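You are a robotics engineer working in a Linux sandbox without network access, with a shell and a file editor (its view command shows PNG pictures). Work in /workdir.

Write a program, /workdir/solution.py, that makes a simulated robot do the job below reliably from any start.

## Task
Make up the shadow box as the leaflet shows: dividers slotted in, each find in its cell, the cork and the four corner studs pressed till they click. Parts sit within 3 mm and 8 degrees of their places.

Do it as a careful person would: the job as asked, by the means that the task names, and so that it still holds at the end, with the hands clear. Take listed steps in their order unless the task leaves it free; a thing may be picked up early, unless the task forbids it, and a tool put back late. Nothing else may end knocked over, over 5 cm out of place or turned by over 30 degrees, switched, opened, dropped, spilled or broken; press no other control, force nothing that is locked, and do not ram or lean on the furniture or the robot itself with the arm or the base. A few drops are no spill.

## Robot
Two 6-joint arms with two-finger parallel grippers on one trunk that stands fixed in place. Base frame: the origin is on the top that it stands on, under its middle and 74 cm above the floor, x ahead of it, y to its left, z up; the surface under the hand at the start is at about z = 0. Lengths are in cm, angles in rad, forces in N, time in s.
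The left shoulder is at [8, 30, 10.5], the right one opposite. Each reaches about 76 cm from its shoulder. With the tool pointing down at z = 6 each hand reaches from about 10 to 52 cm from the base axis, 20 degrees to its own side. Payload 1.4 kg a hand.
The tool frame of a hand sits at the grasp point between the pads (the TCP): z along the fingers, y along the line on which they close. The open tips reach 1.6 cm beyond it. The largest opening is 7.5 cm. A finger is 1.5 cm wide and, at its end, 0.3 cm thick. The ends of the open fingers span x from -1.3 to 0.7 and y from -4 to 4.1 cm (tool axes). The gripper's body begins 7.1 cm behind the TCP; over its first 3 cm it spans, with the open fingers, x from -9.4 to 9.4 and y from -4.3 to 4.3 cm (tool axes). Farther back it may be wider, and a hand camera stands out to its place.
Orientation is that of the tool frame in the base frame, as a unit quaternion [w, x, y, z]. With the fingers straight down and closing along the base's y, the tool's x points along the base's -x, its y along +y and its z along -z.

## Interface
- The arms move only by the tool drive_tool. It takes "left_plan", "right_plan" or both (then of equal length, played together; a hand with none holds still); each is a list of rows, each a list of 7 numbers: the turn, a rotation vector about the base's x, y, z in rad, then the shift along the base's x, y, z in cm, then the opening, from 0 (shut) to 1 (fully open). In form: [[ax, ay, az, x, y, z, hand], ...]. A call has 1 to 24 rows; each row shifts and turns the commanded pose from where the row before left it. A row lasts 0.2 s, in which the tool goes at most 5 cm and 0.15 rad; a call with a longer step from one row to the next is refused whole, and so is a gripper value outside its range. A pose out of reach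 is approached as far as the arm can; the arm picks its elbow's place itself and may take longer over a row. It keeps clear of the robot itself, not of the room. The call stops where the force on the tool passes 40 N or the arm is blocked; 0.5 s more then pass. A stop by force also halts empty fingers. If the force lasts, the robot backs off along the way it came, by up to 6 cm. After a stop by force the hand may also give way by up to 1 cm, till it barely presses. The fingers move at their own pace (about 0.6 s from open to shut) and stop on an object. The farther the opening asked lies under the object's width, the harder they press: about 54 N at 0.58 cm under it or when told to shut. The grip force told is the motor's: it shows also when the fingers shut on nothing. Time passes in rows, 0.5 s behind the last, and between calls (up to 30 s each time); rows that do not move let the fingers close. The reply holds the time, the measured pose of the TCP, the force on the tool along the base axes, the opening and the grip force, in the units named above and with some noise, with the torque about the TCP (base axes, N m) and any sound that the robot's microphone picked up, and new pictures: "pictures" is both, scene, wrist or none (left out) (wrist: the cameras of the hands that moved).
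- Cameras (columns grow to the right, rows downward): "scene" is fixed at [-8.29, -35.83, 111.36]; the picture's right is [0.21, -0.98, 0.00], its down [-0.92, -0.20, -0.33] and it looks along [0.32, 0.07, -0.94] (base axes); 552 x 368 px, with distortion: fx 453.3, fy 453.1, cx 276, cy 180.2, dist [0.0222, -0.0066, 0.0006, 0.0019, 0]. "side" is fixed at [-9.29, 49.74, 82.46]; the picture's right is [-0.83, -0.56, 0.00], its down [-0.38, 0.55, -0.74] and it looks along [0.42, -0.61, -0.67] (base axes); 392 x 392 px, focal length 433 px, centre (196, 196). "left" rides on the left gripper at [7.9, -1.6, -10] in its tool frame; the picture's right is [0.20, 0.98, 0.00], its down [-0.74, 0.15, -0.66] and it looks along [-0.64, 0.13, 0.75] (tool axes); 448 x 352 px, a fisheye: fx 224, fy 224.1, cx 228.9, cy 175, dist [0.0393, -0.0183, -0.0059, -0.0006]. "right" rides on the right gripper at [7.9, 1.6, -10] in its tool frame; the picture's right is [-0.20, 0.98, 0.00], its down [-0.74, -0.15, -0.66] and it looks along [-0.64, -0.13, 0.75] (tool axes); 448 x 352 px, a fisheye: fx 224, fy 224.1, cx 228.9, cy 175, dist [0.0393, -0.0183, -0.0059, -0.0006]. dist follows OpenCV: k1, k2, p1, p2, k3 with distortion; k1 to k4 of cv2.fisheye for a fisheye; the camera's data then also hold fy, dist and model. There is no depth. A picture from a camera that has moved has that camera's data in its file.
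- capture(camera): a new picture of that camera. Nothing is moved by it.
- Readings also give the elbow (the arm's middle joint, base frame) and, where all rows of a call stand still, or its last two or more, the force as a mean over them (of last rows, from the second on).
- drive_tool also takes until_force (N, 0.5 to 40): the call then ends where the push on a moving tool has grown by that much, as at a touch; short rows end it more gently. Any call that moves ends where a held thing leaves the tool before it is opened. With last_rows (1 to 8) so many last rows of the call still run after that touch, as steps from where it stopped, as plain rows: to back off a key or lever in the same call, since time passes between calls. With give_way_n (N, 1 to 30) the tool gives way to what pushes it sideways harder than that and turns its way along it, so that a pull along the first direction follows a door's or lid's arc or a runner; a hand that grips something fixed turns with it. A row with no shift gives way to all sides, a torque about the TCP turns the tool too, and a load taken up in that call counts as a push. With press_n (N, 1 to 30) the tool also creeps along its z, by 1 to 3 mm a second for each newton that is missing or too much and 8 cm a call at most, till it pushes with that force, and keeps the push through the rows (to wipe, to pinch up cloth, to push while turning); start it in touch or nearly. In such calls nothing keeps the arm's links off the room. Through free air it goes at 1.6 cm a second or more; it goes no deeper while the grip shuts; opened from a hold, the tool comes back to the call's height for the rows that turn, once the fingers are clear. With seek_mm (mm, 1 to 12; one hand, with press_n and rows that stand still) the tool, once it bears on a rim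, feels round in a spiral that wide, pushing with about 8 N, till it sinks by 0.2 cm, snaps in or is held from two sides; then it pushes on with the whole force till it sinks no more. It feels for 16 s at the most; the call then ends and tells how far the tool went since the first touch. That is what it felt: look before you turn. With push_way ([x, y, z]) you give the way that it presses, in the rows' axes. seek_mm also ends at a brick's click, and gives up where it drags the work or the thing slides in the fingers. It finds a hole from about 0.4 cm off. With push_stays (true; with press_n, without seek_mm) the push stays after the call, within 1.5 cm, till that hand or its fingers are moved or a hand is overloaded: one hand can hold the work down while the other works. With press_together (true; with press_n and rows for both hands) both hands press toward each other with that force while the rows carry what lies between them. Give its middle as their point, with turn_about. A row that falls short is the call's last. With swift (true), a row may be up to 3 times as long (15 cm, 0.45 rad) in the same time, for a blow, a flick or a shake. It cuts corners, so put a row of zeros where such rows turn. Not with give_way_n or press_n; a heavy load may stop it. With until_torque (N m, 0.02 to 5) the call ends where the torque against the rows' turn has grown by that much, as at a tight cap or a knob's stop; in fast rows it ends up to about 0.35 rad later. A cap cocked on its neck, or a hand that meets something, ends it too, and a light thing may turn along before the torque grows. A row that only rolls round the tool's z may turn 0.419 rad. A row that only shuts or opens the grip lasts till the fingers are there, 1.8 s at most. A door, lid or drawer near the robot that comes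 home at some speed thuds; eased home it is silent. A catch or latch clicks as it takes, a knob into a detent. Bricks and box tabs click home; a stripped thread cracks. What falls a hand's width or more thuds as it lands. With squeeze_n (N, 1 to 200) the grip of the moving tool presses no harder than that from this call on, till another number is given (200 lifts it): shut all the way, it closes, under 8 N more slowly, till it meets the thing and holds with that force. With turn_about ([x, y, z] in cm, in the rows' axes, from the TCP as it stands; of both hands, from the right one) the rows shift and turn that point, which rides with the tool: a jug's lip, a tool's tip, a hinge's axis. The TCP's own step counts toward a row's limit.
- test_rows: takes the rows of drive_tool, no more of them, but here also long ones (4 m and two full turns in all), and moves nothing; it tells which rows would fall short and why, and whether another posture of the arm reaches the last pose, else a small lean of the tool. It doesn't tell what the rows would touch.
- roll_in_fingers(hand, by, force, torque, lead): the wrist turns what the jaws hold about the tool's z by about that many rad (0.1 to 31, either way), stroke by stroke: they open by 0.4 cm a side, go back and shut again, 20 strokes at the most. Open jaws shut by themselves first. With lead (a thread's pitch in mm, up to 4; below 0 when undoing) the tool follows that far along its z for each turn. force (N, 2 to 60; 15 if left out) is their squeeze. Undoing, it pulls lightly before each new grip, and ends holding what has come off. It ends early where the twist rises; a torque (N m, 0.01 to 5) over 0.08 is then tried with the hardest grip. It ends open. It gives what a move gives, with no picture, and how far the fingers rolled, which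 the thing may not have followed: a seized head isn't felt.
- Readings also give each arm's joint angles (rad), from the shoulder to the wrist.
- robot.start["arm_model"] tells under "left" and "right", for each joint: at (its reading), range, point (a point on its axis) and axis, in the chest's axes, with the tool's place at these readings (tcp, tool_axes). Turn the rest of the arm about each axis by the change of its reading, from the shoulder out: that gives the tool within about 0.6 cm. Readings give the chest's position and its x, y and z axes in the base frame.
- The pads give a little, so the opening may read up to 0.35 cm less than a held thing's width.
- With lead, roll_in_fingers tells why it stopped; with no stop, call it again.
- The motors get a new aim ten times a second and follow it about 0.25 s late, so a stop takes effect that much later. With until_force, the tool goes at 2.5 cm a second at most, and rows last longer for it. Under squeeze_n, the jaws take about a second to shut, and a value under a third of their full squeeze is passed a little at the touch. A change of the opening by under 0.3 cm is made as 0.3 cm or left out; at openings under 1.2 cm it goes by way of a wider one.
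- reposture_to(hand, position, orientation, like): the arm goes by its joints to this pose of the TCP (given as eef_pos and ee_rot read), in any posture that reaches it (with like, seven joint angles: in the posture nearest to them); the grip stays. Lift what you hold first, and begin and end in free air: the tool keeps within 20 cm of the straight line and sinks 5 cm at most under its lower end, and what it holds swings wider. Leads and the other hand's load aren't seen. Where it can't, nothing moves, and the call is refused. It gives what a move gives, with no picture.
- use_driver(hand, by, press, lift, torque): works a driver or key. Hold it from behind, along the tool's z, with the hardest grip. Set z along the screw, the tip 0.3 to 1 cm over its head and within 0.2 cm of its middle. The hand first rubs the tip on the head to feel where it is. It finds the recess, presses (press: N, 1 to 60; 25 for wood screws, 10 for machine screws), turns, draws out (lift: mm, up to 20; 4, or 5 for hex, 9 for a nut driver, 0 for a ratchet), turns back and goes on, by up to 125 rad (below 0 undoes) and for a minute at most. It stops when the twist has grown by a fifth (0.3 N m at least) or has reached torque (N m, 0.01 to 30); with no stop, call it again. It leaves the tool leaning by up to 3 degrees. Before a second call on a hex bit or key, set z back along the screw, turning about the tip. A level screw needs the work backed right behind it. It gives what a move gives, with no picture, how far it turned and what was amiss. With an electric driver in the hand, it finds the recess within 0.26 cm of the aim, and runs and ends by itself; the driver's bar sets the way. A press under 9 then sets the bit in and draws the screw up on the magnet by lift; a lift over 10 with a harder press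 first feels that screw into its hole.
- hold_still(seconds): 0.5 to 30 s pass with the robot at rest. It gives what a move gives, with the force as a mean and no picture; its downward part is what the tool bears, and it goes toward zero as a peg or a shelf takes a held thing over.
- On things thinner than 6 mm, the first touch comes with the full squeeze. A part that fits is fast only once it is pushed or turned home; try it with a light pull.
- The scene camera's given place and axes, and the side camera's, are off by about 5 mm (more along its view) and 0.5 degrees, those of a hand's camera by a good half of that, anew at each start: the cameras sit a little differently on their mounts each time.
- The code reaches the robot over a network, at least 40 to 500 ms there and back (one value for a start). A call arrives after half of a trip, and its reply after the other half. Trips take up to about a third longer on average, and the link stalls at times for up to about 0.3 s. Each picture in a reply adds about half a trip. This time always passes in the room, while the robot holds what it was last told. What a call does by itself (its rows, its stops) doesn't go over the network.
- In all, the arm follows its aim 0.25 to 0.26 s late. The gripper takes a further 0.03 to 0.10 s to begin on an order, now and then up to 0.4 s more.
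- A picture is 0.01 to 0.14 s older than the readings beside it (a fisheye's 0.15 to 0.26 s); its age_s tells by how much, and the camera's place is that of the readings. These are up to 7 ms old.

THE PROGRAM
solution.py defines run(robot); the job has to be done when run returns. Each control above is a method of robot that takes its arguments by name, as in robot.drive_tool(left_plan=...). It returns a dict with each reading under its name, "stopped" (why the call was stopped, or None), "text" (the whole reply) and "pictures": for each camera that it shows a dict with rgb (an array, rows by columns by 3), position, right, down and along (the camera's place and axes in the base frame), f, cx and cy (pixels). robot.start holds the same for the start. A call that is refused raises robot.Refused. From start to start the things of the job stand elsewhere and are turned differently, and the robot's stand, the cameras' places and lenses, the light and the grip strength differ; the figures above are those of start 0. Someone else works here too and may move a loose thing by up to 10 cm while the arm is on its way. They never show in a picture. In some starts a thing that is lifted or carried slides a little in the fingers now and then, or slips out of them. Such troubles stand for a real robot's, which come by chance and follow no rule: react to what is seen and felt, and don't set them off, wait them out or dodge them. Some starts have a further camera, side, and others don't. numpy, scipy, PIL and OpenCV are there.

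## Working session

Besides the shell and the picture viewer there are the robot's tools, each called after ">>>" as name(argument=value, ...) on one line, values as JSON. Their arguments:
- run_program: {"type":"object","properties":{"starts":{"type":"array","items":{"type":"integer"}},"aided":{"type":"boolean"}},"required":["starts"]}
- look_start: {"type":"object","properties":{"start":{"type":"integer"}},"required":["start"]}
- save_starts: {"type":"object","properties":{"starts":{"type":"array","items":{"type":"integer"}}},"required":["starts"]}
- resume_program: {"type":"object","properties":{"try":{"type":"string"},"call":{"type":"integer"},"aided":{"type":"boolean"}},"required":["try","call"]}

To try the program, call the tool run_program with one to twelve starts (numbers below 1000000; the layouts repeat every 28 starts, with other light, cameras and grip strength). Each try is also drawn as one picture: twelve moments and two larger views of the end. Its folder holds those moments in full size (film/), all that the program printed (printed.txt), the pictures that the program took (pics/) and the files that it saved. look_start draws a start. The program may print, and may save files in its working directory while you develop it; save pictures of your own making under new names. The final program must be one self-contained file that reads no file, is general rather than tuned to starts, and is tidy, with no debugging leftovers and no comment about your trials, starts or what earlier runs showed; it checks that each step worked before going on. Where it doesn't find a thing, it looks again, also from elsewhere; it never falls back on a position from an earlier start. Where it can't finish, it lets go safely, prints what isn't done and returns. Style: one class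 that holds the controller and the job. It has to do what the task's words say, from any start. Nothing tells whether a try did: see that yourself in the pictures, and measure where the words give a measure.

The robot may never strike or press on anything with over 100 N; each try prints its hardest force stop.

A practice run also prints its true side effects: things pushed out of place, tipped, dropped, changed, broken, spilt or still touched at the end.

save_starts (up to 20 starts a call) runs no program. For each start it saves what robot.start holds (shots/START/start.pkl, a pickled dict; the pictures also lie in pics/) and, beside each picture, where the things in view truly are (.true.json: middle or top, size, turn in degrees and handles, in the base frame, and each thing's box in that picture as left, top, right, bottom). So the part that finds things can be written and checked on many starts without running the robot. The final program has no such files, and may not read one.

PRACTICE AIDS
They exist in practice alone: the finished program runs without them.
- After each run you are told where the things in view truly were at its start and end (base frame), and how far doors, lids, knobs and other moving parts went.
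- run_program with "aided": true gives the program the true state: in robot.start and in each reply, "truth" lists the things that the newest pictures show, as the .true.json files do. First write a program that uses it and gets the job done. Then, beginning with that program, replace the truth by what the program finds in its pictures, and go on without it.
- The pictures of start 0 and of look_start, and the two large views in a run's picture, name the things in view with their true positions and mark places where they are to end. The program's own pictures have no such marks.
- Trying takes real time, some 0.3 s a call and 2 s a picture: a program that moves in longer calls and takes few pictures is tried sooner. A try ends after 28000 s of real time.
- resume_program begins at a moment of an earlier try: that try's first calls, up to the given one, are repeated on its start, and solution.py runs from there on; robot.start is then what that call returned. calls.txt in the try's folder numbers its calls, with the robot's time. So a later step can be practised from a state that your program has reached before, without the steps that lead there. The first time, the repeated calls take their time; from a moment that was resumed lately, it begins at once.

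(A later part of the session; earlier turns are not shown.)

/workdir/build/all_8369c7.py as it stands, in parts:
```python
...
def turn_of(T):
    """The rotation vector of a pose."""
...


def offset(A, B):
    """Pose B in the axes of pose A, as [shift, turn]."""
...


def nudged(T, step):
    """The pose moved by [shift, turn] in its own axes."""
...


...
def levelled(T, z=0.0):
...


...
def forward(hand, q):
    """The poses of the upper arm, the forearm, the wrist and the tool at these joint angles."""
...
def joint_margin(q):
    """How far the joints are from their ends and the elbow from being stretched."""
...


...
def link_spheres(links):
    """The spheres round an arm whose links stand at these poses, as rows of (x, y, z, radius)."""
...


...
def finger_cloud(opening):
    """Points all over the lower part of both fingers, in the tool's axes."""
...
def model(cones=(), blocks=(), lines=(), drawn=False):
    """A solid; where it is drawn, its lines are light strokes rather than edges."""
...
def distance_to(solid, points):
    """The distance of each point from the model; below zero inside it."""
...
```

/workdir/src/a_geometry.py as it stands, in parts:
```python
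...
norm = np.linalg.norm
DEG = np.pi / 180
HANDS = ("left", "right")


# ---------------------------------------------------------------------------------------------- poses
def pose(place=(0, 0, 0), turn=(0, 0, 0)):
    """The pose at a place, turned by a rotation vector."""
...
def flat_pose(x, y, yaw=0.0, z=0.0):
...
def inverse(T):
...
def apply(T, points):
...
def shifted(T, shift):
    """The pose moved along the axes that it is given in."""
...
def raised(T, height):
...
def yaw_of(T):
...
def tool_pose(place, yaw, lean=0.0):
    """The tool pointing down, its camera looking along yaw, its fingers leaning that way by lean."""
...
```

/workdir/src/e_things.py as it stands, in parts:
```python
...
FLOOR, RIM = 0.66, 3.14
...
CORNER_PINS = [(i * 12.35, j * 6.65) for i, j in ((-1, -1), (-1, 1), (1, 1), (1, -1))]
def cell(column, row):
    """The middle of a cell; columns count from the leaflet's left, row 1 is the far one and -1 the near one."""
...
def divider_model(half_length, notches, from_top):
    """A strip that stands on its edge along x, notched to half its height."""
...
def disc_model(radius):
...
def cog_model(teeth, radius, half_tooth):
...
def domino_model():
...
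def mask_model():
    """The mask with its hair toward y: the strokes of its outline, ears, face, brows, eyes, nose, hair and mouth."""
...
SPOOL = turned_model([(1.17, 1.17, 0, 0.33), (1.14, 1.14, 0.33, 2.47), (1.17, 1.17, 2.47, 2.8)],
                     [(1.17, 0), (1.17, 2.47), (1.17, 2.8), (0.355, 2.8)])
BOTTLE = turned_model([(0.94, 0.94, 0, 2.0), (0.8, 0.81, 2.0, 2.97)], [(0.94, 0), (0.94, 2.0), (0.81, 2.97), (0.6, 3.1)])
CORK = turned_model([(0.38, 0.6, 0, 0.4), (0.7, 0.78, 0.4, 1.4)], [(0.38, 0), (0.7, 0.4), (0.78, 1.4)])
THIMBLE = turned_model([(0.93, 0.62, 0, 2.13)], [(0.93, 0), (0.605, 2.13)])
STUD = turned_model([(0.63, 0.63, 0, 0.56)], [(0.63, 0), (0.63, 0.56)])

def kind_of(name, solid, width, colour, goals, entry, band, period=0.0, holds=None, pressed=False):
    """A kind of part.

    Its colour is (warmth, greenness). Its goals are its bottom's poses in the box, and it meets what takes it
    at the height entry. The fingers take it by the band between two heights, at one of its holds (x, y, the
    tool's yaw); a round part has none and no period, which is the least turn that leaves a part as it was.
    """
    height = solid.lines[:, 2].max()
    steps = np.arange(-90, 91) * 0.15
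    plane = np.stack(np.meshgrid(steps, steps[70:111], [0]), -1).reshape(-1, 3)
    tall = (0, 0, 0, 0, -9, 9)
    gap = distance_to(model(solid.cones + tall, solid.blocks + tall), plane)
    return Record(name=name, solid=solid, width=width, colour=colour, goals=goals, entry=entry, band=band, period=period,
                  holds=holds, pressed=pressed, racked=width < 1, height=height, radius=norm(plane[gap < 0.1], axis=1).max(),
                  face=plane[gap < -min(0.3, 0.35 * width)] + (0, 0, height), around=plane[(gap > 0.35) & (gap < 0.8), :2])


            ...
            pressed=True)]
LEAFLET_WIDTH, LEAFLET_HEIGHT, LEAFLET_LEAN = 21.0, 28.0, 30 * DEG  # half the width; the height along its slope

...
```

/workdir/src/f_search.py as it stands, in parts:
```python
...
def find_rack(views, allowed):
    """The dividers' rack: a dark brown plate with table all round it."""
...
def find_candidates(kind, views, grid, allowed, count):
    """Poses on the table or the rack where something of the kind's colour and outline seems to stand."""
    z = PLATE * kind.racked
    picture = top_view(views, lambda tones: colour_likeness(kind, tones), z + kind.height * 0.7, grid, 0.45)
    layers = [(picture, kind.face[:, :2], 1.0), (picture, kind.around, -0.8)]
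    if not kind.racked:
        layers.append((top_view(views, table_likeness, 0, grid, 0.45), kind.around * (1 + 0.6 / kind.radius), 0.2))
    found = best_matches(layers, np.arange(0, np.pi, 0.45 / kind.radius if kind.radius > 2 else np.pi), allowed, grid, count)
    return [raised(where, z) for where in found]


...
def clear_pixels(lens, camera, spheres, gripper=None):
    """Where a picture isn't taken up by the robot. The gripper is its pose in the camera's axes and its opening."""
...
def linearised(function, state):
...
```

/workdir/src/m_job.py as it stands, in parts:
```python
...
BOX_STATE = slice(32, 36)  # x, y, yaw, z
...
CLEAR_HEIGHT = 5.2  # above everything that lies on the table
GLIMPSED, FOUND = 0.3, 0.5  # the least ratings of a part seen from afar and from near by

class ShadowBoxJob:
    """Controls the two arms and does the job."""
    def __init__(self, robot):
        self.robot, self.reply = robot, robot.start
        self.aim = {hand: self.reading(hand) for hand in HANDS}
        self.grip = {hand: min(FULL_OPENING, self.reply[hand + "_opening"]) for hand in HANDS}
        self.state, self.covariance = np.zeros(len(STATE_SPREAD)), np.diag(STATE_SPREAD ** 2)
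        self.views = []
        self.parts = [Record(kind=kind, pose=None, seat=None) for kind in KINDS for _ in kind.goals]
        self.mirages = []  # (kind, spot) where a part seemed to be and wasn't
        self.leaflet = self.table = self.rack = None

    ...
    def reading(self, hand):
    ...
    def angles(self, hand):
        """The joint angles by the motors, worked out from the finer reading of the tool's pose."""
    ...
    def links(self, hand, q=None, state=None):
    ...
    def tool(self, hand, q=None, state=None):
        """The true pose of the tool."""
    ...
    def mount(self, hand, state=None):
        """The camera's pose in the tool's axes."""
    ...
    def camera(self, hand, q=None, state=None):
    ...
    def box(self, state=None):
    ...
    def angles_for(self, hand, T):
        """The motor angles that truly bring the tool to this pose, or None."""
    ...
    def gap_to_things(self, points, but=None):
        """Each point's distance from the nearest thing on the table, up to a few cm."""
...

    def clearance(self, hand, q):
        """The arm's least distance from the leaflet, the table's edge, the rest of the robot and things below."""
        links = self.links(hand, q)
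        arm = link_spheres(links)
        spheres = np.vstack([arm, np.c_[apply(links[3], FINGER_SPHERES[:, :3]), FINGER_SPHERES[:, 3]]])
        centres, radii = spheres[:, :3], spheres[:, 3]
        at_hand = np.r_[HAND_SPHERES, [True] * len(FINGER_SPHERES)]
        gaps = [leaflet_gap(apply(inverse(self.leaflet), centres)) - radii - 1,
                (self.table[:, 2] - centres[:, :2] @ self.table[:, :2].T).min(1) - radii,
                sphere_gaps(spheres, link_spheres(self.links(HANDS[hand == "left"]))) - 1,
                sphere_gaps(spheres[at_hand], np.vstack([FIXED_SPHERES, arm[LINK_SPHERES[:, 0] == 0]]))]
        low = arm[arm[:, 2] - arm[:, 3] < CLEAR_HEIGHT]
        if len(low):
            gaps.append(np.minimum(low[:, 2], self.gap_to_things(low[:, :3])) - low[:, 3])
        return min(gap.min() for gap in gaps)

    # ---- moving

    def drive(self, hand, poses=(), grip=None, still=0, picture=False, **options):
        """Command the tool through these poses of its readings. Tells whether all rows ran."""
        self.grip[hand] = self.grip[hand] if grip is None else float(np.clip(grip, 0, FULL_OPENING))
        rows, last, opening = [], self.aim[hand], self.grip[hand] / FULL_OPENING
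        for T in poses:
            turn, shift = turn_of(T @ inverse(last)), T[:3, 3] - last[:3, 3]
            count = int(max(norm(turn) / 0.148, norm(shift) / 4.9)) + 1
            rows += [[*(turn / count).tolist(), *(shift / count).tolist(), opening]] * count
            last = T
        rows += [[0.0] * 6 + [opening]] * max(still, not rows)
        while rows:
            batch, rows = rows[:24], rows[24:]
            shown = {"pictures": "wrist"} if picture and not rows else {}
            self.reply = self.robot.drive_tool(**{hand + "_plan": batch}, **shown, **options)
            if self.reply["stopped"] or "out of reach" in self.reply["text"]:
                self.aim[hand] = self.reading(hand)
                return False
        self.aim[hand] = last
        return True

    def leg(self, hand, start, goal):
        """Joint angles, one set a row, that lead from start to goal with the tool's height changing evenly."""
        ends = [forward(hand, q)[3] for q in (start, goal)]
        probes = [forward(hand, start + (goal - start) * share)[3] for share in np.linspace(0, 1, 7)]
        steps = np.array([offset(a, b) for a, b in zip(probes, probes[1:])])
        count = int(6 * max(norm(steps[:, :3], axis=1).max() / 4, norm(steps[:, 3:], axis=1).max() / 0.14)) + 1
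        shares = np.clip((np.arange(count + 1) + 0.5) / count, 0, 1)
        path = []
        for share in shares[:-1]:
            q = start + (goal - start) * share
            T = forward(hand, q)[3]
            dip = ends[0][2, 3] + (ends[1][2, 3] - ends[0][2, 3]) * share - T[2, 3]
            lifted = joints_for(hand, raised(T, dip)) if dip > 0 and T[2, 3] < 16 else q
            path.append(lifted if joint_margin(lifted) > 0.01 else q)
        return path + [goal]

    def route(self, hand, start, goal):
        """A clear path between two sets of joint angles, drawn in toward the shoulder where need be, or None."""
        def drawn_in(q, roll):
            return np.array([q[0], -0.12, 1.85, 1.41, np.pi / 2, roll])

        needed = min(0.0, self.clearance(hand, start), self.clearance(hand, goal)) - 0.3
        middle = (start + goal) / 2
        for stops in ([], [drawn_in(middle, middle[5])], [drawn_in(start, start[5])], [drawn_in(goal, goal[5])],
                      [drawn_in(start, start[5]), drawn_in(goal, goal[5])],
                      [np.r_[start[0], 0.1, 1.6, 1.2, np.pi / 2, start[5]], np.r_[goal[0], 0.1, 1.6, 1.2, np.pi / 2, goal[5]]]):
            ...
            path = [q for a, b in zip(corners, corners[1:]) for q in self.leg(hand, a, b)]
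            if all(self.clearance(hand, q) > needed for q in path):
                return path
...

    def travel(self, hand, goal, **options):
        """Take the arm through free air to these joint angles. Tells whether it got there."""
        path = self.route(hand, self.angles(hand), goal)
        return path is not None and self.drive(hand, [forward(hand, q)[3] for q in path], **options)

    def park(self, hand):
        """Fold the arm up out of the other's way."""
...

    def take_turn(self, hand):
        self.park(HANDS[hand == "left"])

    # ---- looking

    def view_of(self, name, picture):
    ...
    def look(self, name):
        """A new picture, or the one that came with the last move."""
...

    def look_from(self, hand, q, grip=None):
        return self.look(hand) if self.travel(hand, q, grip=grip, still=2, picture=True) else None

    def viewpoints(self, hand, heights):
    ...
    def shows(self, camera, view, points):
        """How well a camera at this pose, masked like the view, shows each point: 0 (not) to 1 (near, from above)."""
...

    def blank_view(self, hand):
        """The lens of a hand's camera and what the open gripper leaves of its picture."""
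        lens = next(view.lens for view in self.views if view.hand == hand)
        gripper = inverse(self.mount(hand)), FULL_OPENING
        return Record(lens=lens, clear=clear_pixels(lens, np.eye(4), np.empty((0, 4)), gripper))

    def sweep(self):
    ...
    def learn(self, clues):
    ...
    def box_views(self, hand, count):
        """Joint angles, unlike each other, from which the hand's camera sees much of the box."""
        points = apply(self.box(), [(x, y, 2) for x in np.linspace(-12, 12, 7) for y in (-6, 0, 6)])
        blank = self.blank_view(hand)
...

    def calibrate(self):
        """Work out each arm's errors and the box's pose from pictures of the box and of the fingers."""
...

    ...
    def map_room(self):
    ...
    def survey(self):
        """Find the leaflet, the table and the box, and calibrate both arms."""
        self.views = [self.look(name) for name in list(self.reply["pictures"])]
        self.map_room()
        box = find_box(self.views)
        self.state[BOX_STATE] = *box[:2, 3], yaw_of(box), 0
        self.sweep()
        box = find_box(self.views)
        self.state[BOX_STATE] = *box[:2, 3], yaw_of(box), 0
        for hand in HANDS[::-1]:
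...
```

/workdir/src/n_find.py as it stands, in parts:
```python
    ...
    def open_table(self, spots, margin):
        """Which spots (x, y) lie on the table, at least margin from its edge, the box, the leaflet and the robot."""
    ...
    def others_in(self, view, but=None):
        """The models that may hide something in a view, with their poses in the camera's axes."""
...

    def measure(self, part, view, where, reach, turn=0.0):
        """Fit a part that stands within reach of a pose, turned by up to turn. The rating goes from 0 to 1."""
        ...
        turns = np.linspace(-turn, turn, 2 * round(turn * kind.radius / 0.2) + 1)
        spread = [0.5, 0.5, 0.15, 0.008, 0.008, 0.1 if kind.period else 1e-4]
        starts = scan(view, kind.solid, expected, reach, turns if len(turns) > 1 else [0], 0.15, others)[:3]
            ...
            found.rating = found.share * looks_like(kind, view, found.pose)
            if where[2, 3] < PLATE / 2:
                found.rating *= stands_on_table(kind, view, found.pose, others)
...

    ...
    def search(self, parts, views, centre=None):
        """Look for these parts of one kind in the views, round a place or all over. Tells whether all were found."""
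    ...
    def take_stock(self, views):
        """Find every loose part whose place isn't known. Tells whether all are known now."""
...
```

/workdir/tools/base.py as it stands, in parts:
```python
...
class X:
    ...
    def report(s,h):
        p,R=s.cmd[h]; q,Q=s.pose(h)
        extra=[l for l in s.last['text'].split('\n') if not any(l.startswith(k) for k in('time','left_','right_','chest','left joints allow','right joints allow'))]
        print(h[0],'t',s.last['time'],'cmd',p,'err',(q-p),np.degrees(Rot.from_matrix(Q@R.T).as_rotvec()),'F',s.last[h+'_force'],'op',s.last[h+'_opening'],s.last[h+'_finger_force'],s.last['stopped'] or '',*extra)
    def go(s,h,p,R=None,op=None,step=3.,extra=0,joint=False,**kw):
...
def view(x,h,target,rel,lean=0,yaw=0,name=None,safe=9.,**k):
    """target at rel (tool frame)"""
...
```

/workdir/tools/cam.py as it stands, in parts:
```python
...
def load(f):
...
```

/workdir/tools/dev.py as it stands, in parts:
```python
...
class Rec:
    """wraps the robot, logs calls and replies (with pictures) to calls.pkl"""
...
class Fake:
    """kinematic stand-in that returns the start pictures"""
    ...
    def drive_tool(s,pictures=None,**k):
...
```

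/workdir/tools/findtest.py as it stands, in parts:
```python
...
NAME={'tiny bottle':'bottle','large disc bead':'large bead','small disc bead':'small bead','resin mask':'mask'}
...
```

```bash
cd /workdir; python - <<'E'
p='src/e_things.py'; s=open(p).read()
a=s.index("def kind_of("); b=s.index("LEAFLET_WIDTH, LEAFLET_HEIGHT")
s=s[:a]+'''def kind_of(name, solid, width, colour, goals, entry, band, period=0.0, holds=((0, 0, 0),), pressed=False):
    """A kind of part.

    Its colour is (warmth, greenness). Its goals are its bottom's poses in the box, and it meets what takes it
    at the height entry. The fingers take it by the band between two heights, at one of its holds (x, y, the
    tool's yaw). Its period is the least turn that leaves it as it was; a round part has none.
    """
    height = solid.lines[:, 2].max()
    steps = np.arange(-90, 91) * 0.15
    plane = np.stack(np.meshgrid(steps, steps[70:111], [0]), -1).reshape(-1, 3)
    tall = (0, 0, 0, 0, -9, 9)
    gap = distance_to(model(solid.cones + tall, solid.blocks + tall), plane)
    spins = [flat_pose(0, 0, turn) for turn in np.arange(0, 2 * np.pi - 0.01, period or 15 * DEG)]
    return Record(name=name, solid=solid, width=width, colour=colour, goals=goals, entry=entry, band=band, period=period,
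                  holds=holds, spins=spins, pressed=pressed, racked=width < 1, height=height,
                  radius=norm(plane[gap < 0.1], axis=1).max(), face=plane[gap < -min(0.3, 0.35 * width)] + (0, 0, height),
                  around=plane[(gap > 0.35) & (gap < 0.8), :2])


def in_cell(column, row, z):
    return [flat_pose(*cell(column, row), 0, z)]


def between_teeth(teeth):
    """The hold that puts two teeth against each finger."""
    return [(0, 0, 2 * np.pi * 0.1 / teeth + np.pi / 2)]


WOOD = (0.46, 0.08)
KINDS = [  # in the leaflet's order
    kind_of("long divider", divider_model(12.13, (-6, 0, 6), True), 0.4, WOOD, [flat_pose(0, 0, 0, FLOOR)], RIM, (1.3, 2.55),
            np.pi, [(-4.2, 0, 0), (1.6, 0, 0)]),
    kind_of("short divider", divider_model(6.41, (0,), False), 0.4, WOOD, [flat_pose(x, 0, np.pi / 2, FLOOR) for x in (-6, 0, 6)],
            RIM, (1.3, 2.55), np.pi, [(1.6, 0, 0)]),
    kind_of("bottle", BOTTLE, 2.0, (-0.8, -0.1), in_cell(2, 1, FLOOR), 1.29, (1.0, 2.0)),
    kind_of("teal spool", SPOOL, 2.35, (-0.85, 0.42), in_cell(3, -1, FLOOR), 2.52, (1.5, 2.8)),
    kind_of("red spool", SPOOL, 2.35, (0.93, -0.42), in_cell(0, 1, FLOOR), 2.52, (1.5, 2.8)),
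    kind_of("cork", CORK, 1.6, (0.69, 0.12), in_cell(2, 1, FLOOR + 2.6), FLOOR + 3.1, (0.7, 1.4), pressed=True),
    kind_of("large bead", disc_model(1.46), 3.0, (0.78, 0.03), in_cell(0, -1, 2.13), 4.1, (0.1, 0.8)),
    kind_of("large cog", cog_model(14, 1.66, 0.18), 3.35, (0.74, 0.22), in_cell(3, 1, 2.13), 4.1, (0.1, 0.8),
            2 * np.pi / 14, between_teeth(14)),
    kind_of("small bead", disc_model(1.0), 2.1, (0.05, 0.43), in_cell(0, -1, 2.93), 4.1, (0.15, 0.8)),
    kind_of("small cog", cog_model(10, 1.12, 0.16), 2.25, (-0.06, 0.01), in_cell(3, 1, 2.93), 4.1, (0.15, 0.8),
            2 * np.pi / 10, between_teeth(10)),
    kind_of("thimble", THIMBLE, 1.75, (0.0, 0.035), in_cell(2, -1, 1.56), 2.96, (0.3, 1.1)),
    kind_of("domino", domino_model(), 2.2, (-0.02, 0.03), in_cell(1, -1, 2.16), 2.46, (0.35, 0.9), np.pi, [(0, 0, np.pi / 2)]),
    kind_of("mask", mask_model(), 3.1, (0.05, 0.01), in_cell(1, 1, 2.31), 2.78, (0.1, 0.9),
            2 * np.pi, [(0, -0.37, -np.pi / 2), (0, -0.37, np.pi / 2)]),
    kind_of("corner stud", STUD, 1.25, (0.88, 0.29), [flat_pose(*pin, 0, RIM) for pin in CORNER_PINS], 3.7, (0.15, 0.6),
            pressed=True)]
CELL_POINTS = np.array([(x, y, 2) for x in np.linspace(-12, 12, 7) for y in (-6, 0, 6)])
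PAD = np.array([(x, 0, z) for z in np.arange(TIP, -1.3, -0.05) for x in np.arange(0.63, -3, -0.05)
                if x > np.interp(z, (-1.25, TIP), (-3.0, -0.5))])


def hold_pose(kind, hold, lean):
    """The tool's pose in a part's axes: the fingers' lowest corner at the foot of its band, the pads' middle at the hold."""
    T = tool_pose((0, 0, 0), 0, lean)
    pad = apply(T, PAD)
    lift = kind.band[0] - pad[:, 2].min()
    touching = pad[pad[:, 2] + lift < min(kind.band[1], kind.band[0] + 0.8)]
    return flat_pose(*hold) @ shifted(T, (-touching[:, 0].mean(), 0, lift))


'''+s[b:]
open(p,'w').write(s)
p='src/m_job.py'; s=open(p).read()
s=s.replace("points = apply(self.box(), [(x, y, 2) for x in np.linspace(-12, 12, 7) for y in (-6, 0, 6)])","points = apply(self.box(), CELL_POINTS)")
s=s.replace('''    def clearance(self, hand, q):
        """The arm's least distance from the leaflet, the table's edge, the rest of the robot and things below."""
''','''    def clearance(self, hand, q, other_q=None):
        """The arm's least distance from the leaflet, the table's edge, the rest of the robot and things below."""
''')
s=s.replace('link_spheres(self.links(HANDS[hand == "left"]))) - 1','link_spheres(self.links(OTHER[hand], other_q))) - 1')
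s=s.replace('self.park(HANDS[hand == "left"])','self.park(OTHER[hand])')
s=s.replace("self.mirages = []","self.unreachable = []  # (hand, joint angles) that the robot would not take\n        self.mirages = []")
s=s.replace('''    def blank_view(self, hand):
        """The lens of a hand's camera and what the open gripper leaves of its picture."""
        lens = next(view.lens for view in self.views if view.hand == hand)
        gripper = inverse(self.mount(hand)), FULL_OPENING
        return Record(lens=lens, clear=clear_pixels(lens, np.eye(4), np.empty((0, 4)), gripper))
''','''    def blank_view(self, hand, opening=FULL_OPENING):
        """The lens of a hand's camera and what the gripper leaves of its picture."""
        lens = next(view.lens for view in self.views if view.hand == hand)
        return Record(lens=lens, clear=clear_pixels(lens, np.eye(4), np.empty((0, 4)), (inverse(self.mount(hand)), opening)))
''')
open(p,'w').write(s)
p='src/a_geometry.py'; s=open(p).read()
s=s.replace('HANDS = ("left", "right")\n','HANDS = ("left", "right")\nOTHER = {"left": "right", "right": "left"}\n')
open(p,'w').write(s)
E
cat > src/o_plan.py <<'E'

    # ---- planning

    def stance(self, hand, part, where, hold, in_box):
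        """The best way for the hand to stand at a part at this pose, spun as the part allows, or None."""
        kind, options = part.kind, []
        blank = self.blank_view(hand, kind.width) if in_box else None
        for spin in kind.spins:
            T = where @ spin @ hold
            ends = [self.angles_for(hand, raised(T, lift)) for lift in (-0.3, CARRY_HEIGHT - where[2, 3] + 0.3)]
            margin = min(joint_margin(q) for q in ends)
            if margin > 0.04 and all(side != hand or norm(q - ends[0]) > 0.3 for side, q in self.unreachable):
                cost = 0.06 / margin + 0.15 * ends[0][5] ** 2 + 0.5 * (ends[0][4] - np.pi / 2) ** 2
                if in_box:
                    cost += 0.3 / (0.03 + self.shows(T @ self.mount(hand), blank, apply(self.box(), CELL_POINTS)).mean())
                options.append((cost, spin, T, ends))
        best = None
        for cost, spin, T, ends in sorted(options, key=lambda option: option[0]):
            if best and cost > best.cost:
                break
            room = min(self.clearance(hand, q, PARKED) for q in ends)
            if room < 0.2:
                continue
            for spare, price in ((2.0, 0), (1.3, 0.2), (0.8, 0.6)):
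                gap = self.gap_to_things(apply(T, finger_cloud(kind.width + spare)), part).min()
                total = cost + price + max(0.0, 1.5 - room) + 3 * max(0.0, 0.45 - gap)
                if gap > (0.05 if in_box else 0.2) and (best is None or total < best.cost):
                    best = Record(cost=total, spin=spin, opening=kind.width + spare)
        return best

    def plans_between(self, part, source, targets, in_box, hands=HANDS):
        """The best plan that takes a part from the source pose to one of the target poses with one hand, or None."""
        best = None
        for lean in LEANS:
            price = 4 * lean ** 2
            for hand in hands:
                for hold in (hold_pose(part.kind, each, lean) for each in part.kind.holds):
                    if best and best.cost < price + 1.5:
                        return best
                    pick = self.stance(hand, part, source, hold, False)
                    for index, target in enumerate(targets if pick else []):
                        put = self.stance(hand, part, target, hold, in_box)
                        if put and (best is None or price + pick.cost + put.cost < best.cost):
                            best = Record(cost=price + pick.cost + put.cost, part=part, hand=hand, hold=hold, pick=pick, put=put,
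                                          index=index, target=target, seat=None)
        return best

    def free_seats(self, kind):
        return [seat for seat in kind.goals if all(part.seat is not seat for part in self.parts)]

    def direct_plan(self, part, source):
        seats = self.free_seats(part.kind)
        plan = self.plans_between(part, source, [self.box() @ seat for seat in seats], True)
        if plan:
            plan.seat = seats[plan.index]
        return plan

    def relay_plan(self, part):
        """A plan that sets a part down on the table where it can be taken on to its seat, or None."""
        kind, seat = part.kind, self.box() @ self.free_seats(part.kind)[0]
        spots = GRID[::2, ::2].reshape(-1, 2)
        spots = spots[self.open_table(spots, kind.radius + 2.5)]
        spots = spots[self.gap_to_things(np.c_[spots, np.full(len(spots), 0.25)], part) > min(5.9, kind.radius + 2.5)]
        options = []
        for first in HANDS:
            for second in HANDS:
                ends = ((first, part.pose), (second, seat))
                reaches = [norm(where[:2, 3] - SHOULDER[hand][:2]) for hand, where in ends]
                strain = sum((np.maximum(reach - 42, 0) / 4) ** 2 + (norm(spots - SHOULDER[hand][:2], axis=1) - np.clip(reach, 28, 40)) ** 2 / 30
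                             for (hand, _), reach in zip(ends, reaches))
                options += [(strain[i], first, spots[i]) for i in np.argsort(strain)[:12] if max(reaches) < 68]
        for _, hand, spot in sorted(options, key=lambda option: option[0]):
            for yaw in np.arange(0, kind.period, np.pi / 4) if kind.period > 1 else [0]:
                where = flat_pose(*spot, yaw)
                plan = self.plans_between(part, part.pose, [where], False, [hand])
                if plan and self.direct_plan(part, where):
                    return plan
        return None

    def plan_for(self, parts):
        """The best next move for one of these parts of one kind."""
        plans = [plan for plan in (self.direct_plan(part, part.pose) for part in parts) if plan]
        return min(plans, key=lambda plan: plan.cost) if plans else next(filter(None, map(self.relay_plan, parts)), None)
E
python - <<'E'
p='/workdir/src/m_job.py'; s=open(p).read()
s=s.replace("GLIMPSED, FOUND =","CARRY_HEIGHT = 5.4  # of a carried part's bottom\nLEANS = np.array([0, 10, -10, 20, -20, 30, -30, 38, 45]) * DEG\nGLIMPSED, FOUND =")
open(p,'w').write(s)
E
cat > tools/plantest.py <<'E'
import sys; sys.path.insert(0,'/workdir/tools')
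from findtest import *
import glob
def studs_of(job,n):
    """rough stud places from the scene picture"""
    return []
for n in map(int,sys.argv[1:]):
    t=time.process_time(); R=Fake(n); job=ShadowBoxJob(R); job.views=[job.look(k) for k in list(job.reply['pictures'])]; job.map_room()
    tr={}
    for f in glob.glob(f'/workdir/shots/{n}/pics/*true.json'):
        d=json.load(open(f)); d=d if isinstance(d,list) else d.get('things',d)
        for x in d: tr[(x['name'],round(x['centre'][0]),round(x['centre'][1]))]=x
    tr=list(tr.values()); b=[x for x in tr if x['name']=='shadow box'][0]
    job.state[BOX_STATE]=*b['centre'][:2],b['yaw']*DEG,0
    job.table=np.array([[1,0,75.],[-1,0,20],[0,1,90],[0,-1,90]])
    out=[]
    for k in KINDS:
        xs=[x for x in tr if NAME.get(x['name'],x['name'])==k.name]
        for p,x in zip([p for p in job.parts if p.kind is k],xs): p.pose=flat_pose(*x['centre'][:2],x['yaw']*DEG,x['foot_top_z'][0])
    sd=[p.pose for p in job.parts if p.kind.name=='short divider' and p.pose is not None]
    if len(sd)==3:
        ld=job.parts[0].pose; c=np.mean([s[:2,3] for s in sd],0); sd.sort(key=lambda s:norm(s[:2,3]-ld[:2,3])); u=sd[0][:2,3]-sd[2][:2,3]; job.rack=flat_pose(*(c+u/4),yaw_of(sd[0]))
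    for k in KINDS:
        for it in range(12):
            ps=[p for p in job.parts if p.kind is k and p.seat is None and p.pose is not None]
            if not ps: break
            pl=job.plan_for(ps)
            if pl is None: out.append(k.name.upper()+'!'+str(ps[0].pose[:2,3].round())); break
            lean=np.arcsin(norm(pl.hold[:2,2]))/DEG
            out.append(f"{pl.hand[0]}{lean:.0f}"+('*'+k.name if pl.seat is None else '')+(f'({k.name} {pl.cost:.0f})' if pl.cost>6 else ''))
            if pl.seat is None: pl.part.pose=pl.target
            else: pl.part.seat=pl.seat
    print(n,'box %.0f,%.0f,%.0f'%(*b['centre'][:2],b['yaw']),'cpu %.0f'%(time.process_time()-t),' '.join(out),flush=True)
E
(python tools/plantest.py $(seq 0 2 13) > /tmp/a.txt 2>&1 &  python tools/plantest.py $(seq 1 2 13) >/tmp/b.txt 2>&1; wait); cat /tmp/a.txt /tmp/b.txt
```

```text
0 box 28,-20,-88 cpu 3 r0 r10 r10 r20 r0 r0 r0 r30 r0 r20 r0 r0 r0 r30 r0
2 box 29,10,-92 cpu 3 l0 l0 l0 l0 l0 r10 r30 r0 r30 r10 l10 l0 l0 r20 r10
4 box 21,-3,168 cpu 3 l0 l0 l0 l0 r0 r0 r0 r0 r0 r10 r0 r0 r0 r10 r10*mask r0
6 box 27,14,-87 cpu 4 l0 l0 l0 l0 r10 l0 l20 l0 l20 r10 l30 r0 l0 l10 l10
8 box 28,-10,-90 cpu 3 l10 l0 l10 l10 r0 r0 r0 r0 r0 r10 r0 r0 r0 l0 r0
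10 box 28,-1,-88 cpu 3 l0 l0 l0 l10 r0 r10 r0 r10 r10 r0 r0 r0 r0 r0 r10
12 box 26,-15,-2 cpu 3 r10 r10 r10 r20 r0 r0 r0 r0 r0 r10 r10 r0 r0 r0 r20
1 box 28,-10,-92 cpu 3 l10 l0 l10 l10 l20 r0 r0 r0 r0 r10 r0 r0 r0 r0 r10
3 box 28,15,-90 cpu 3 l0 l0 l0 l0 l0 r0 l0 r10 l10 r10 l0 l0 r30 l10 r20
5 box 27,7,-178 cpu 4 l0 l0 l0 l0 r20 r10 r10 r0 r20 r10 l0 l0 r0 r10 r10*mask r0
7 box 28,-20,-90 cpu 3 r0 r10 r10 r20 r0 r0 r0 r10 r10 r10 r0 r0 r0 r0 r0*mask r10
9 box 21,9,-17 cpu 3 l0 l0 l0 l0 l0 r10 r10 r0 r10 l10 r0 r10 l0 r0 r10*mask l0
11 box 27,-1,-94 cpu 3 l0 l0 l0 l10 r0 r0 r10 r0 r20 r10 r0 r0 r0 r10 r0
13 box 27,-8,-90 cpu 3 l10 l0 l10 l10 r0 r0 r0 r0 r0 r10 r0 r0 r0 r10 r45*mask l0
```

```bash
cd /workdir; (python tools/plantest.py $(seq 14 2 27) > /tmp/a.txt 2>&1 &  python tools/plantest.py $(seq 15 2 27) >/tmp/b.txt 2>&1; wait); cat /tmp/a.txt /tmp/b.txt
```

```text
14 box 30,-10,-95 cpu 3 r10 l10 l10 l10 r0 r0 r0 r0 r0 r10 r0 r0 r0 r0 r0
16 box 27,-4,-86 cpu 3 l0 l0 l0 l10 r0 r0 r10 r0 r0 r10 r0 r0 r0 l0 r0
18 box 28,-10,-90 cpu 4 l10 l0 l10 l10 r0 r0 r10 r0 r0 r10 r0 r0 r0 r0 r45*mask l0
20 box 23,-13,-90 cpu 4 r0 l0 l20 r20 r0 r10 r0 r0 r10 r0 r0 r0 r0 r0 l10
22 box 27,11,-83 cpu 4 l0 l0 l0 l0 l0 r0 l0 r0 r20 r10 l10 l20 l0 r10 r20
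24 box 31,9,-165 cpu 4 l0 l0 l0 l0 r0 r10 l0 l0 r30 l20 r30 r0 l0 l20 l30
26 box 24,10,-89 cpu 4 l0 l0 l0 l0 r0 r0 l10 r0 r20 r10 r20 l0 l0 l10 r20
15 box 30,21,-81 cpu 3 l0 l0 l0 l0 l0 l0 l0 l0 l0 l10 l30 l10 l0 l20 l0
17 box 31,-2,-97 cpu 3 l10 l0 l0 l10 l10 r0 r10 r0 r10 r10 r0 l20 r0 r0 r0
19 box 28,10,-90 cpu 3 l0 l0 l0 l0 l0 l0 l10 l0 l10 r10 r20 l0 l0 r10 r10
21 box 28,20,-88 cpu 3 l0 l0 l0 l0 l0 l10 l0 l0 l10 r20 l0 l10 l0 l0 l30
23 box 28,0,-90 cpu 3 l0 l0 l0 l10 r0 r0 r10 r0 r10 r10 r0 r0 l0 r0 r0
25 box 31,12,-93 cpu 3 l0 l0 l0 l0 l0 r10 r38 l0 l10 r10 r30 l20 l0 l0 r38
27 box 26,-26,-56 cpu 3 r0 r0 r0 r0 r10 r10 r45(red spool 6) r0 r10 r45(large cog 6) r0 r30 r38 r10 r0
```

```bash
cd /workdir; python - <<'E'
p='src/m_job.py'; s=open(p).read()
s=s.replace("CARRY_HEIGHT = 5.4 ","CARRY_HEIGHT = 5.9 ")
s=s.replace('''        self.views = []
''','''        self.lag = {hand: np.zeros(6) for hand in HANDS}  # how far the joints come to rest short of their aim
        self.held = None  # the part in the fingers, its hand and its pose in the tool's axes
        self.views = []
''',1)
s=s.replace('''        centres, radii = spheres[:, :3], spheres[:, 3]
        at_hand = np.r_[HAND_SPHERES, [True] * len(FINGER_SPHERES)]
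''','''        low = arm[arm[:, 2] - arm[:, 3] < CLEAR_HEIGHT]
        if self.held and self.held.hand == hand:
            load = apply(links[3] @ self.held.pose, np.c_[np.linspace(-1, 1, 7) * self.held.part.kind.radius, np.zeros((7, 2))])
            spheres = np.vstack([spheres, np.c_[load + (0, 0, 1), np.ones(7)]])
            low = np.vstack([low, np.c_[load, np.full(7, 0.6)][load[:, 2] < CLEAR_HEIGHT]])
        centres, radii = spheres[:, :3], spheres[:, 3]
        at_hand = np.r_[HAND_SPHERES, [True] * (len(spheres) - len(arm))]
''')
s=s.replace('''        low = arm[arm[:, 2] - arm[:, 3] < CLEAR_HEIGHT]
        if len(low):''','''        if len(low):''')
a=s.index("    def drive("); b=s.index("    def leg(")
s=s[:a]+'''    def rows_through(self, hand, poses, step=4.9, turn_step=0.148):
        """The rows that lead from the hand's aim through these poses of its readings."""
        rows, last = [], self.aim[hand]
        for T in poses:
            turn, shift = turn_of(T @ inverse(last)), T[:3, 3] - last[:3, 3]
            count = int(max(norm(turn) / turn_step, norm(shift) / step)) + 1
            rows += [[*(turn / count).tolist(), *(shift / count).tolist(), self.grip[hand] / FULL_OPENING]] * count
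            last = T
        return rows

    def drive(self, hand, poses=(), grip=None, still=0, step=4.9, picture=False, **options):
        """Command the tool through these poses of its readings, at most step a row. Tells whether all rows ran."""
        self.grip[hand] = self.grip[hand] if grip is None else float(np.clip(grip, 0, FULL_OPENING))
        rows = self.rows_through(hand, poses, step)
        rows += [[0.0] * 6 + [self.grip[hand] / FULL_OPENING]] * max(still, not rows)
        while rows:
            batch, rows = rows[:24], rows[24:]
            shown = {"pictures": "wrist"} if picture and not rows else {}
            self.reply = self.robot.drive_tool(**{hand + "_plan": batch}, **shown, **options)
            if self.reply["stopped"] or "out of reach" in self.reply["text"]:
                self.aim[hand] = self.reading(hand)
                return False
        self.aim[hand] = poses[-1] if len(poses) else self.aim[hand]
        return True

    def in_reach(self, hand, path):
        """Whether the robot would take the arm through these joint angles."""
        some = [path[i] for i in np.unique(np.linspace(0, len(path) - 1, 24).round().astype(int))]
        rows = self.rows_through(hand, [forward(hand, q)[3] for q in some], np.inf, np.inf)
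        return "fall short" not in self.robot.test_rows(**{hand + "_plan": rows})["text"]

'''+s[b:]
s=s.replace('''    def route(self, hand, start, goal):
        """A clear path between two sets of joint angles, drawn in toward the shoulder where need be, or None."""
''','''    def route(self, hand, start, goal, onward):
        """A clear path between two sets of joint angles, drawn in toward the shoulder where need be, or None."""
''')
s=s.replace("            if all(self.clearance(hand, q) > needed for q in path):","            if all(self.clearance(hand, q) > needed for q in path) and self.in_reach(hand, [*path, *onward]):")
s=s.replace('''    def travel(self, hand, goal, **options):
        """Take the arm through free air to these joint angles. Tells whether it got there."""
        path = self.route(hand, self.angles(hand), goal)
''','''    def travel(self, hand, goal, onward=(), **options):
        """Take the arm through free air to these joint angles, if it can go on to those onward. Tells whether it got there."""
        path = self.route(hand, self.angles(hand), goal, onward)
''')
s=s.replace('''    def look_from(self, hand, q, grip=None):
        return self.look(hand) if self.travel(hand, q, grip=grip, still=2, picture=True) else None
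''','''    def look_from(self, hand, q, grip=None, onward=()):
        return self.look(hand) if self.travel(hand, q, onward, grip=grip, still=2, picture=True) else None
''')
s=s.replace('''    # ---- looking
''','''    def glide(self, hand, T, **options):
        """Move straight to a true pose of the tool, allowing for the joints' lag."""
        q = self.angles_for(hand, T)
        return q is not None and self.drive(hand, [forward(hand, q + self.lag[hand])[3]], **options)

    def settle(self, hand, T, tolerance, lever=0.0, run_up=0.8):
        """Bring the tool to a true pose within tolerance, also at lever from it.

        The joints' friction leaves them short by an amount that depends on their way, so each try comes down
        on the pose in the same way, with every joint moving, and corrects the aim by what the last one missed.
        """
        goal, above = self.angles_for(hand, T), self.angles_for(hand, raised(T, run_up))
        if goal is None or above is None:
            return False
        way = np.where(above - goal < -0.003, -1, 1) * np.maximum(abs(above - goal), 0.014)
        for attempt in range(5):
            aim = goal + self.lag[hand]
            if not self.drive(hand, [forward(hand, aim + way * share)[3] for share in (1, 1, 0.45, 0)], still=2):
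                return False
            self.lag[hand] = np.clip(self.lag[hand] + (goal - self.angles(hand)) * (0.7 if attempt > 1 else 1), -0.04, 0.04)
            here = self.tool(hand)
            if norm([*(here[:3, 3] - T[:3, 3]) * (1, 1, 0.6), lever * turn_of(here @ inverse(T))[2]]) < tolerance * (1 + attempt / 4):
                break
        return True

    # ---- looking
''')
s=s.replace('''        self.map_room()
        return counts
''','''        self.map_room()
        self.views = [view for view in self.views if view.hand]
        self.rack = find_rack(self.views, self.open_table(GRID, 4))
        self.take_stock(self.views)
        return counts
''')
open(p,'w').write(s)
E
cat > src/p_pick.py <<'E'

    # ---- picking up

    def hover(self, hand, T, height, grip=None):
        """Go to a height above a pose of the tool and take a picture; None where the arm can't get there."""
        self.take_turn(hand)
        high, low = self.angles_for(hand, raised(T, height)), self.angles_for(hand, T)
        view = None if high is None or low is None else self.look_from(hand, high, grip, [low])
        if view is None and low is not None:
            self.unreachable.append((hand, low))
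        return view

    def sight(self, part, view):
        """Check in a near view that a part and its neighbours stand where they were seen. Tells whether the part does."""
        seen = False
        for each in self.parts:
            if each.pose is not None and norm(each.pose[:2, 3] - part.pose[:2, 3]) < (7 if each.kind.radius < 3 else 0.1):
                found = self.measure(each, view, each.pose, 2.0, np.pi if each.kind.radius < 3 else 0.08)
                twins = [other.pose for other in self.parts if other.kind is each.kind and other is not each and other.pose is not None]
                if found.rating > FOUND and all(norm(twin[:2, 3] - found.place[:2, 3]) > 1 for twin in twins):
                    each.pose = levelled(found.place, found.place[2, 3] if each.kind.racked else each.pose[2, 3])
                    seen |= each is part
        return seen

    def feel_table(self, hand, T):
        """Let the open fingers down on the table, expected at tool pose T. Returns how much higher it lies, or None."""
        if not self.settle(hand, raised(T, 0.9), 0.3):
            return None
        for depth in (0.55, 1.0, 1.45):
            if not self.glide(hand, raised(T, -depth), step=0.5, still=1, picture=True):
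                return None
            height = self.tool(hand)[2, 3] - T[2, 3]
            if height + depth > 0.3:
                return height
        return None

    def rise(self, hand, height=CARRY_HEIGHT, **options):
        """Go straight up till the fingers and what they hold are at this height."""
        T = self.tool(hand)
        lowest = (T @ self.held.pose)[2, 3] if self.held else apply(T, TIP_CORNERS)[:, 2].min()
        while lowest < height and joint_margin(self.angles_for(hand, raised(T, height - lowest))) < 0.01:
            T = shifted(T, np.r_[SHOULDER[hand][:2] - T[:2, 3], 0] * 0.01)
            height -= 0.05
        return lowest >= height or self.glide(hand, raised(T, height - lowest), **{"step": 1.6, **options})

    def pick_up(self, plan):
        """Take the plan's part in the fingers and lift it. Tells whether it is held."""
        hand, part, kind = plan.hand, plan.part, plan.part.kind
        grip, planned = plan.pick.spin @ plan.hold, part.pose
        view = self.hover(hand, part.pose @ grip, CARRY_HEIGHT - part.pose[2, 3], plan.pick.opening)
        if view is None:
            return False
        if not self.sight(part, view):
            self.look_again(part, view)
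            return False
        part.pose = min((part.pose @ spin for spin in kind.spins), key=lambda where: abs(offset(planned, where)[5]))
        if self.gap_to_things(apply(part.pose @ grip, finger_cloud(plan.pick.opening)), part).min() < 0.1 \
                or (abs(offset(planned, part.pose)) > (1.5, 1.5, 1, 1, 1, 0.2)).any():
            return False
        where = part.pose
        if kind.racked:
            arrived = self.settle(hand, raised(where @ grip, 0.3), 0.15)
        else:
            height = self.feel_table(hand, raised(where @ grip, -kind.band[0]))
            arrived = height is not None and height < 0.55
            where = raised(where, height or 0)
        found = self.measure(part, self.look(hand), where, 0.6, 0.05, 0.1 if kind.racked else 0.02) if arrived else None
        if found and found.rating > GLIMPSED:
            where = levelled(found.place, found.place[2, 3] if kind.racked else where[2, 3])
            if self.settle(hand, where @ grip, 0.08) and self.close_on(plan, where):
                part.pose = None
                if self.rise(hand, step=0.9 if kind.racked else 1.6) and self.holding():
                    return True
                self.lose(hand)
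                return False
        self.drive(hand, grip=plan.pick.opening)
        self.rise(hand)
        return False

    def close_on(self, plan, where):
        """Shut the fingers on a part at this pose. Tells whether they hold something of its width."""
        hand, kind = plan.hand, plan.part.kind
        self.drive(hand, grip=0, still=2, squeeze_n=200 if kind.pressed or kind.racked else 25)
        ideal = inverse(plan.pick.spin @ plan.hold)
        shift = (inverse(self.tool(hand)) @ where)[:3, 3] - ideal[:3, 3]
        self.held = Record(part=plan.part, hand=hand, pose=shifted(ideal, shift * (1, 0, 1)), grip=inverse(ideal))
        if not self.holding():
            self.held = None
        return self.held is not None

    def holding(self):
        width, opening = self.held.part.kind.width, self.reply[self.held.hand + "_opening"]
        return max(0.1, width - 0.55) < opening < width + 0.3

    def lose(self, hand):
        """Give up the part in the fingers, which has slipped out, and look for it below them."""
        part, where = self.held.part, levelled(self.tool(hand) @ self.held.pose)
        self.held, part.pose = None, where
        self.rise(hand)
        self.drive(hand, grip=FULL_OPENING, squeeze_n=200)
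        self.look_again(part, self.look(hand))

    def look_again(self, part, view):
        """Find a part that isn't where it was expected: round that place, then all over the table."""
        expected = part.pose
        if not self.search([part], [view], expected):
            self.mirages.append((part.kind, expected[:2, 3]))
            self.search([part], self.views)
E
cat > src/q_put.py <<'E'

    # ---- putting in

    def fit_held(self, view):
        """Correct the held part's pose in the tool's axes by a picture. Returns the fit."""
        held, mount = self.held, self.mount(self.held.hand)
        pinch = inverse(held.pose) @ pose(turn=(0, 0, 0))
        level = flat_pose(*held.grip[:2, 3], np.arctan2(-held.grip[0, 1], held.grip[1, 1]), held.part.kind.band[1] - 0.4)
        _, J = linearised(lambda step: offset(np.eye(4), nudged(level, step) @ inverse(level)), np.zeros(6))
        spread = J @ np.diag(np.array([0.1, 0.03, 0.025, 0.006, 0.012, 0.01 if held.part.kind.period else 1e-4]) ** 2) @ J.T
        found = fit(view, held.part.kind.solid, inverse(mount) @ held.pose, spread, (4, 3, 2, 1.5))
        found.held = mount @ found.pose
        return found

    def sight_box(self, view):
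        """The box's pose as this picture shows it, or None."""
        others = [(solid, T) for solid, T in self.others_in(view) if solid is not BOX]
        if self.held:
            others.append((self.held.part.kind.solid, inverse(self.mount(view.hand)) @ self.held.pose))
        self.covariance[BOX_STATE, BOX_STATE] += np.diag([0.05, 0.05, 0.003, 0]) ** 2
        found = self.fit_box(view, others)
        if not found.good:
            return None
        self.learn([found.clue])
        return self.camera(view.hand, view.q) @ found.pose

    def insert(self, plan):
        """Bring the held part into its seat. Tells whether it is there."""
        hand, kind, held = plan.hand, plan.part.kind, self.held
        seat = plan.seat @ plan.put.spin @ inverse(plan.pick.spin)
        depth = kind.entry - seat[2, 3]
        view = self.hover(hand, self.box() @ seat @ inverse(held.pose), CARRY_HEIGHT - seat[2, 3])
        box = self.sight_box(view) if view and self.holding() else None
        if box is None:
            return False
        grasp = self.fit_held(view).held
        lever = kind.radius * kind.racked
        for attempt in range(9):
            if not self.settle(hand, raised(box @ seat, depth + 0.3) @ inverse(grasp), 0.04, lever):
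                return False
            view = self.look(hand)
            box, grasp = self.sight_box(view), self.fit_held(view).held
            if box is None:
                return False
            miss = offset(box @ seat, self.tool(hand) @ grasp)
            if norm([*miss[:2], lever * miss[5]]) > 0.06 + 0.01 * attempt:
                continue
            first = max(depth - 0.55, -0.35)
            self.glide(hand, raised(box @ seat, first) @ inverse(grasp), step=0.3, still=1)
            if offset(box @ seat, self.tool(hand) @ grasp)[2] < max(depth - 0.22, 0.12):
                self.glide(hand, raised(box @ seat, -0.45) @ inverse(grasp), step=0.5, still=1)
                if offset(box @ seat, self.tool(hand) @ grasp)[2] < 0.2 or kind.pressed:
                    if kind.pressed:
                        self.drive(hand, still=10, press_n=25, push_way=[0, 0, -1])
                    return True
        return False

    def let_go(self, plan, opening):
        """Ease the push, open the fingers and leave upward."""
        hand = plan.hand
        self.glide(hand, self.tool(hand))
        where = self.tool(hand) @ self.held.pose
        self.drive(hand, grip=opening, still=1)
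        self.held = None
        self.rise(hand, step=1.0, still=1, picture=True)
        return where

    def set_down(self, plan):
        """Set the held part down on the table at the plan's target. Tells whether it stands there."""
        hand = plan.hand
        T = plan.target @ plan.put.spin @ inverse(plan.pick.spin) @ inverse(self.held.pose)
        if not (self.hover(hand, T, CARRY_HEIGHT) and self.holding() and self.feel_table(hand, T) is not None):
            return False
        plan.part.pose = levelled(self.let_go(plan, plan.put.opening))
        return True

    def seated(self, part, view):
        """Whether a picture shows the part in its seat."""
        box = self.sight_box(view)
        if box is None:
            return False
        expected = inverse(self.camera(view.hand, view.q)) @ box @ part.seat
        others = self.others_in(view, part)
        found = fit(view, part.kind.solid, expected, [0.15, 0.15, 0.1, 0.02, 0.02, 0.1 if part.kind.period else 1e-4], (4, 3, 2, 1.5), others=others)
        part.check = found, offset(expected, found.pose)
        return found.share > 0.5 and norm(offset(expected, found.pose)[:3]) < 0.25

    def install(self, kind):
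        """Put all parts of a kind in their seats. Tells whether they are."""
        for _ in range(5 * len(kind.goals)):
            parts = [part for part in self.parts if part.kind is kind and part.seat is None]
            if not parts:
                return True
            plan = self.plan_for([part for part in parts if part.pose is not None])
            if plan is None:
                return False
            if not self.pick_up(plan):
                continue
            if plan.seat is None:
                self.set_down(plan)
            elif self.insert(plan):
                self.let_go(plan, plan.put.opening)
                plan.part.seat = plan.seat
                self.seated(plan.part, self.look(plan.hand))
            else:
                return False
        return False
E
python - <<'E'
p='/workdir/src/n_find.py'; s=open(p).read()
s=s.replace("def measure(self, part, view, where, reach, turn=0.0):","def measure(self, part, view, where, reach, turn, height_spread=0.15):")
s=s.replace("spread = [0.5, 0.5, 0.15, 0.008,","spread = [0.5, 0.5, height_spread, 0.008,")
s=s.replace("            if where[2, 3] < PLATE / 2:","            if not kind.racked:")
open(p,'w').write(s)
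p='/workdir/src/o_plan.py'; s=open(p).read()
s=s.replace("return [seat for seat in kind.goals if all(part.seat is not seat for part in self.parts)]","return [seat for seat in kind.goals if not any(part.seat is seat for part in self.parts)]")
open(p,'w').write(s)
E
cat > tools/devjob.py <<'E'
# logging subclass for practice runs
from dev import *
def f(a,n=2): return '['+' '.join(f'%.{n}f'%x for x in np.ravel(a))+']'
class Dev(ShadowBoxJob):
    def log(s,*a):
        with open('log.txt','a') as o: print(f"#{s.robot.n} t{s.reply['time']:.0f}",*a,file=o)
    def snap(s,name):
        d={k:v for k,v in s.__dict__.items() if k not in('robot','views','reply')}
        kinds=[KINDS.index(p.kind) if 0 else [i for i,k in enumerate(KINDS) if k is p.kind][0] for p in s.parts]
        pickle.dump(d,open(f'snap_{s.robot.n}_{name}.pkl','wb'))
    def drive(s,hand,poses=(),**k):
        ok=super().drive(hand,poses,**k)
        extra=[l for l in s.reply['text'].split('\n') if not l.startswith(('left_','right_','chest','time','left joints','right joints'))]
        if not ok or extra: s.log('drive',ok,s.reply['stopped'],extra)
        return ok
    def settle(s,hand,T,tol,*a,**k):
        n=s.robot.n; ok=super().settle(hand,T,tol,*a,**k); h=s.tool(hand)
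        s.log(' settle',ok,'n',s.robot.n-n,'err',f(h[:3,3]-T[:3,3]),f(turn_of(h@inverse(T))*1e3,0),'lag',f(s.lag[hand]*1e3,0)); return ok
    def glide(s,hand,T,**k):
        ok=super().glide(hand,T,**k); s.log(' glide err',f(s.tool(hand)[:3,3]-T[:3,3]),'F',f(s.reply[hand+'_force'],0)); return ok
    def plan_for(s,parts):
        p=super().plan_for(parts); s.snap('plan')
        s.log('PLAN',*( (p.part.kind.name,p.hand,'lean %.0f'%(np.arcsin(norm(p.hold[:2,2]))/DEG),'cost %.1f'%p.cost,'from',f(p.part.pose[:2,3],0),'to',f(p.target[:2,3],0),'relay' if p.seat is None else '','open',p.pick.opening,p.put.opening) if p else [None])); return p
    def measure(s,part,view,where,*a,**k):
        r=super().measure(part,view,where,*a,**k)
        if sys._getframe(1).f_code.co_name in('sight','pick_up'): s.log(' measure',part.kind.name,'%.2f'%r.rating,f(offset(where,r.place)[[0,1,2,5]]))
        return r
    def feel_table(s,hand,T):
        h=super().feel_table(hand,T); s.log(' table',h and round(h,2)); return h
    def close_on(s,plan,where):
        ok=super().close_on(plan,where); s.log(' close',ok,s.reply[plan.hand+'_opening'],s.reply[plan.hand+'_finger_force'],f(offset(inverse(s.held.grip),s.held.pose)[:3]) if ok else ''); return ok
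    def fit_held(s,view):
        r=super().fit_held(view); s.log(' held share %.2f n %d'%(r.share,r.count),f(offset(s.held.pose,r.held)[:3]),f(offset(s.held.pose,r.held)[3:]*1e3,0))
        s.pic(view,'held',[(s.held.part.kind.solid,r.pose,())]); return r
    def fit_box(s,view,others=(),**k):
        r=super().fit_box(view,others,**k)
        if sys._getframe(1).f_code.co_name!='calibrate' and s.rack is not None:
            o=offset(s.box(),s.camera(view.hand,view.q)@r.pose); s.log(' box share %.2f n %d'%(r.share,r.count),f(o[:3]),f(o[3:]*1e3,0)); s.lastbox=(BOX,r.pose,others)
        return r
    def pic(s,view,name,items):
        with open('fits.pkl','ab') as o: pickle.dump((s.robot.n,name,view.hand,view.gripper,items+[getattr(s,'lastbox',None)]),o)
    def seated(s,part,view):
        ok=super().seated(part,view); c=getattr(part,'check',None)
        s.log('SEATED',part.kind.name,ok,*(('share %.2f n %d'%(c[0].share,c[0].count),f(c[1][:3]),f(c[1][3:]*1e3,0)) if c else ()))
        if c: s.pic(view,'seated',[(part.kind.solid,c[0].pose,())])
        return ok
    def insert(s,plan):
        ok=super().insert(plan); s.log('insert',ok); return ok
    def pick_up(s,plan):
        ok=super().pick_up(plan); s.log('pick',ok); return ok
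E
cat > solution.py <<'E'
import sys; sys.path.insert(0,'/workdir/tools')
from devjob import *
def run(robot):
    job=Dev(Rec(robot)); job.log(SOURCE); job.log(job.survey())
    for kind in KINDS[:5]:
        if not job.install(kind): print('failed',kind.name); break
E
python -c "
import sys; sys.path.insert(0,'tools'); from devjob import *"
```

```text
(no output)
```

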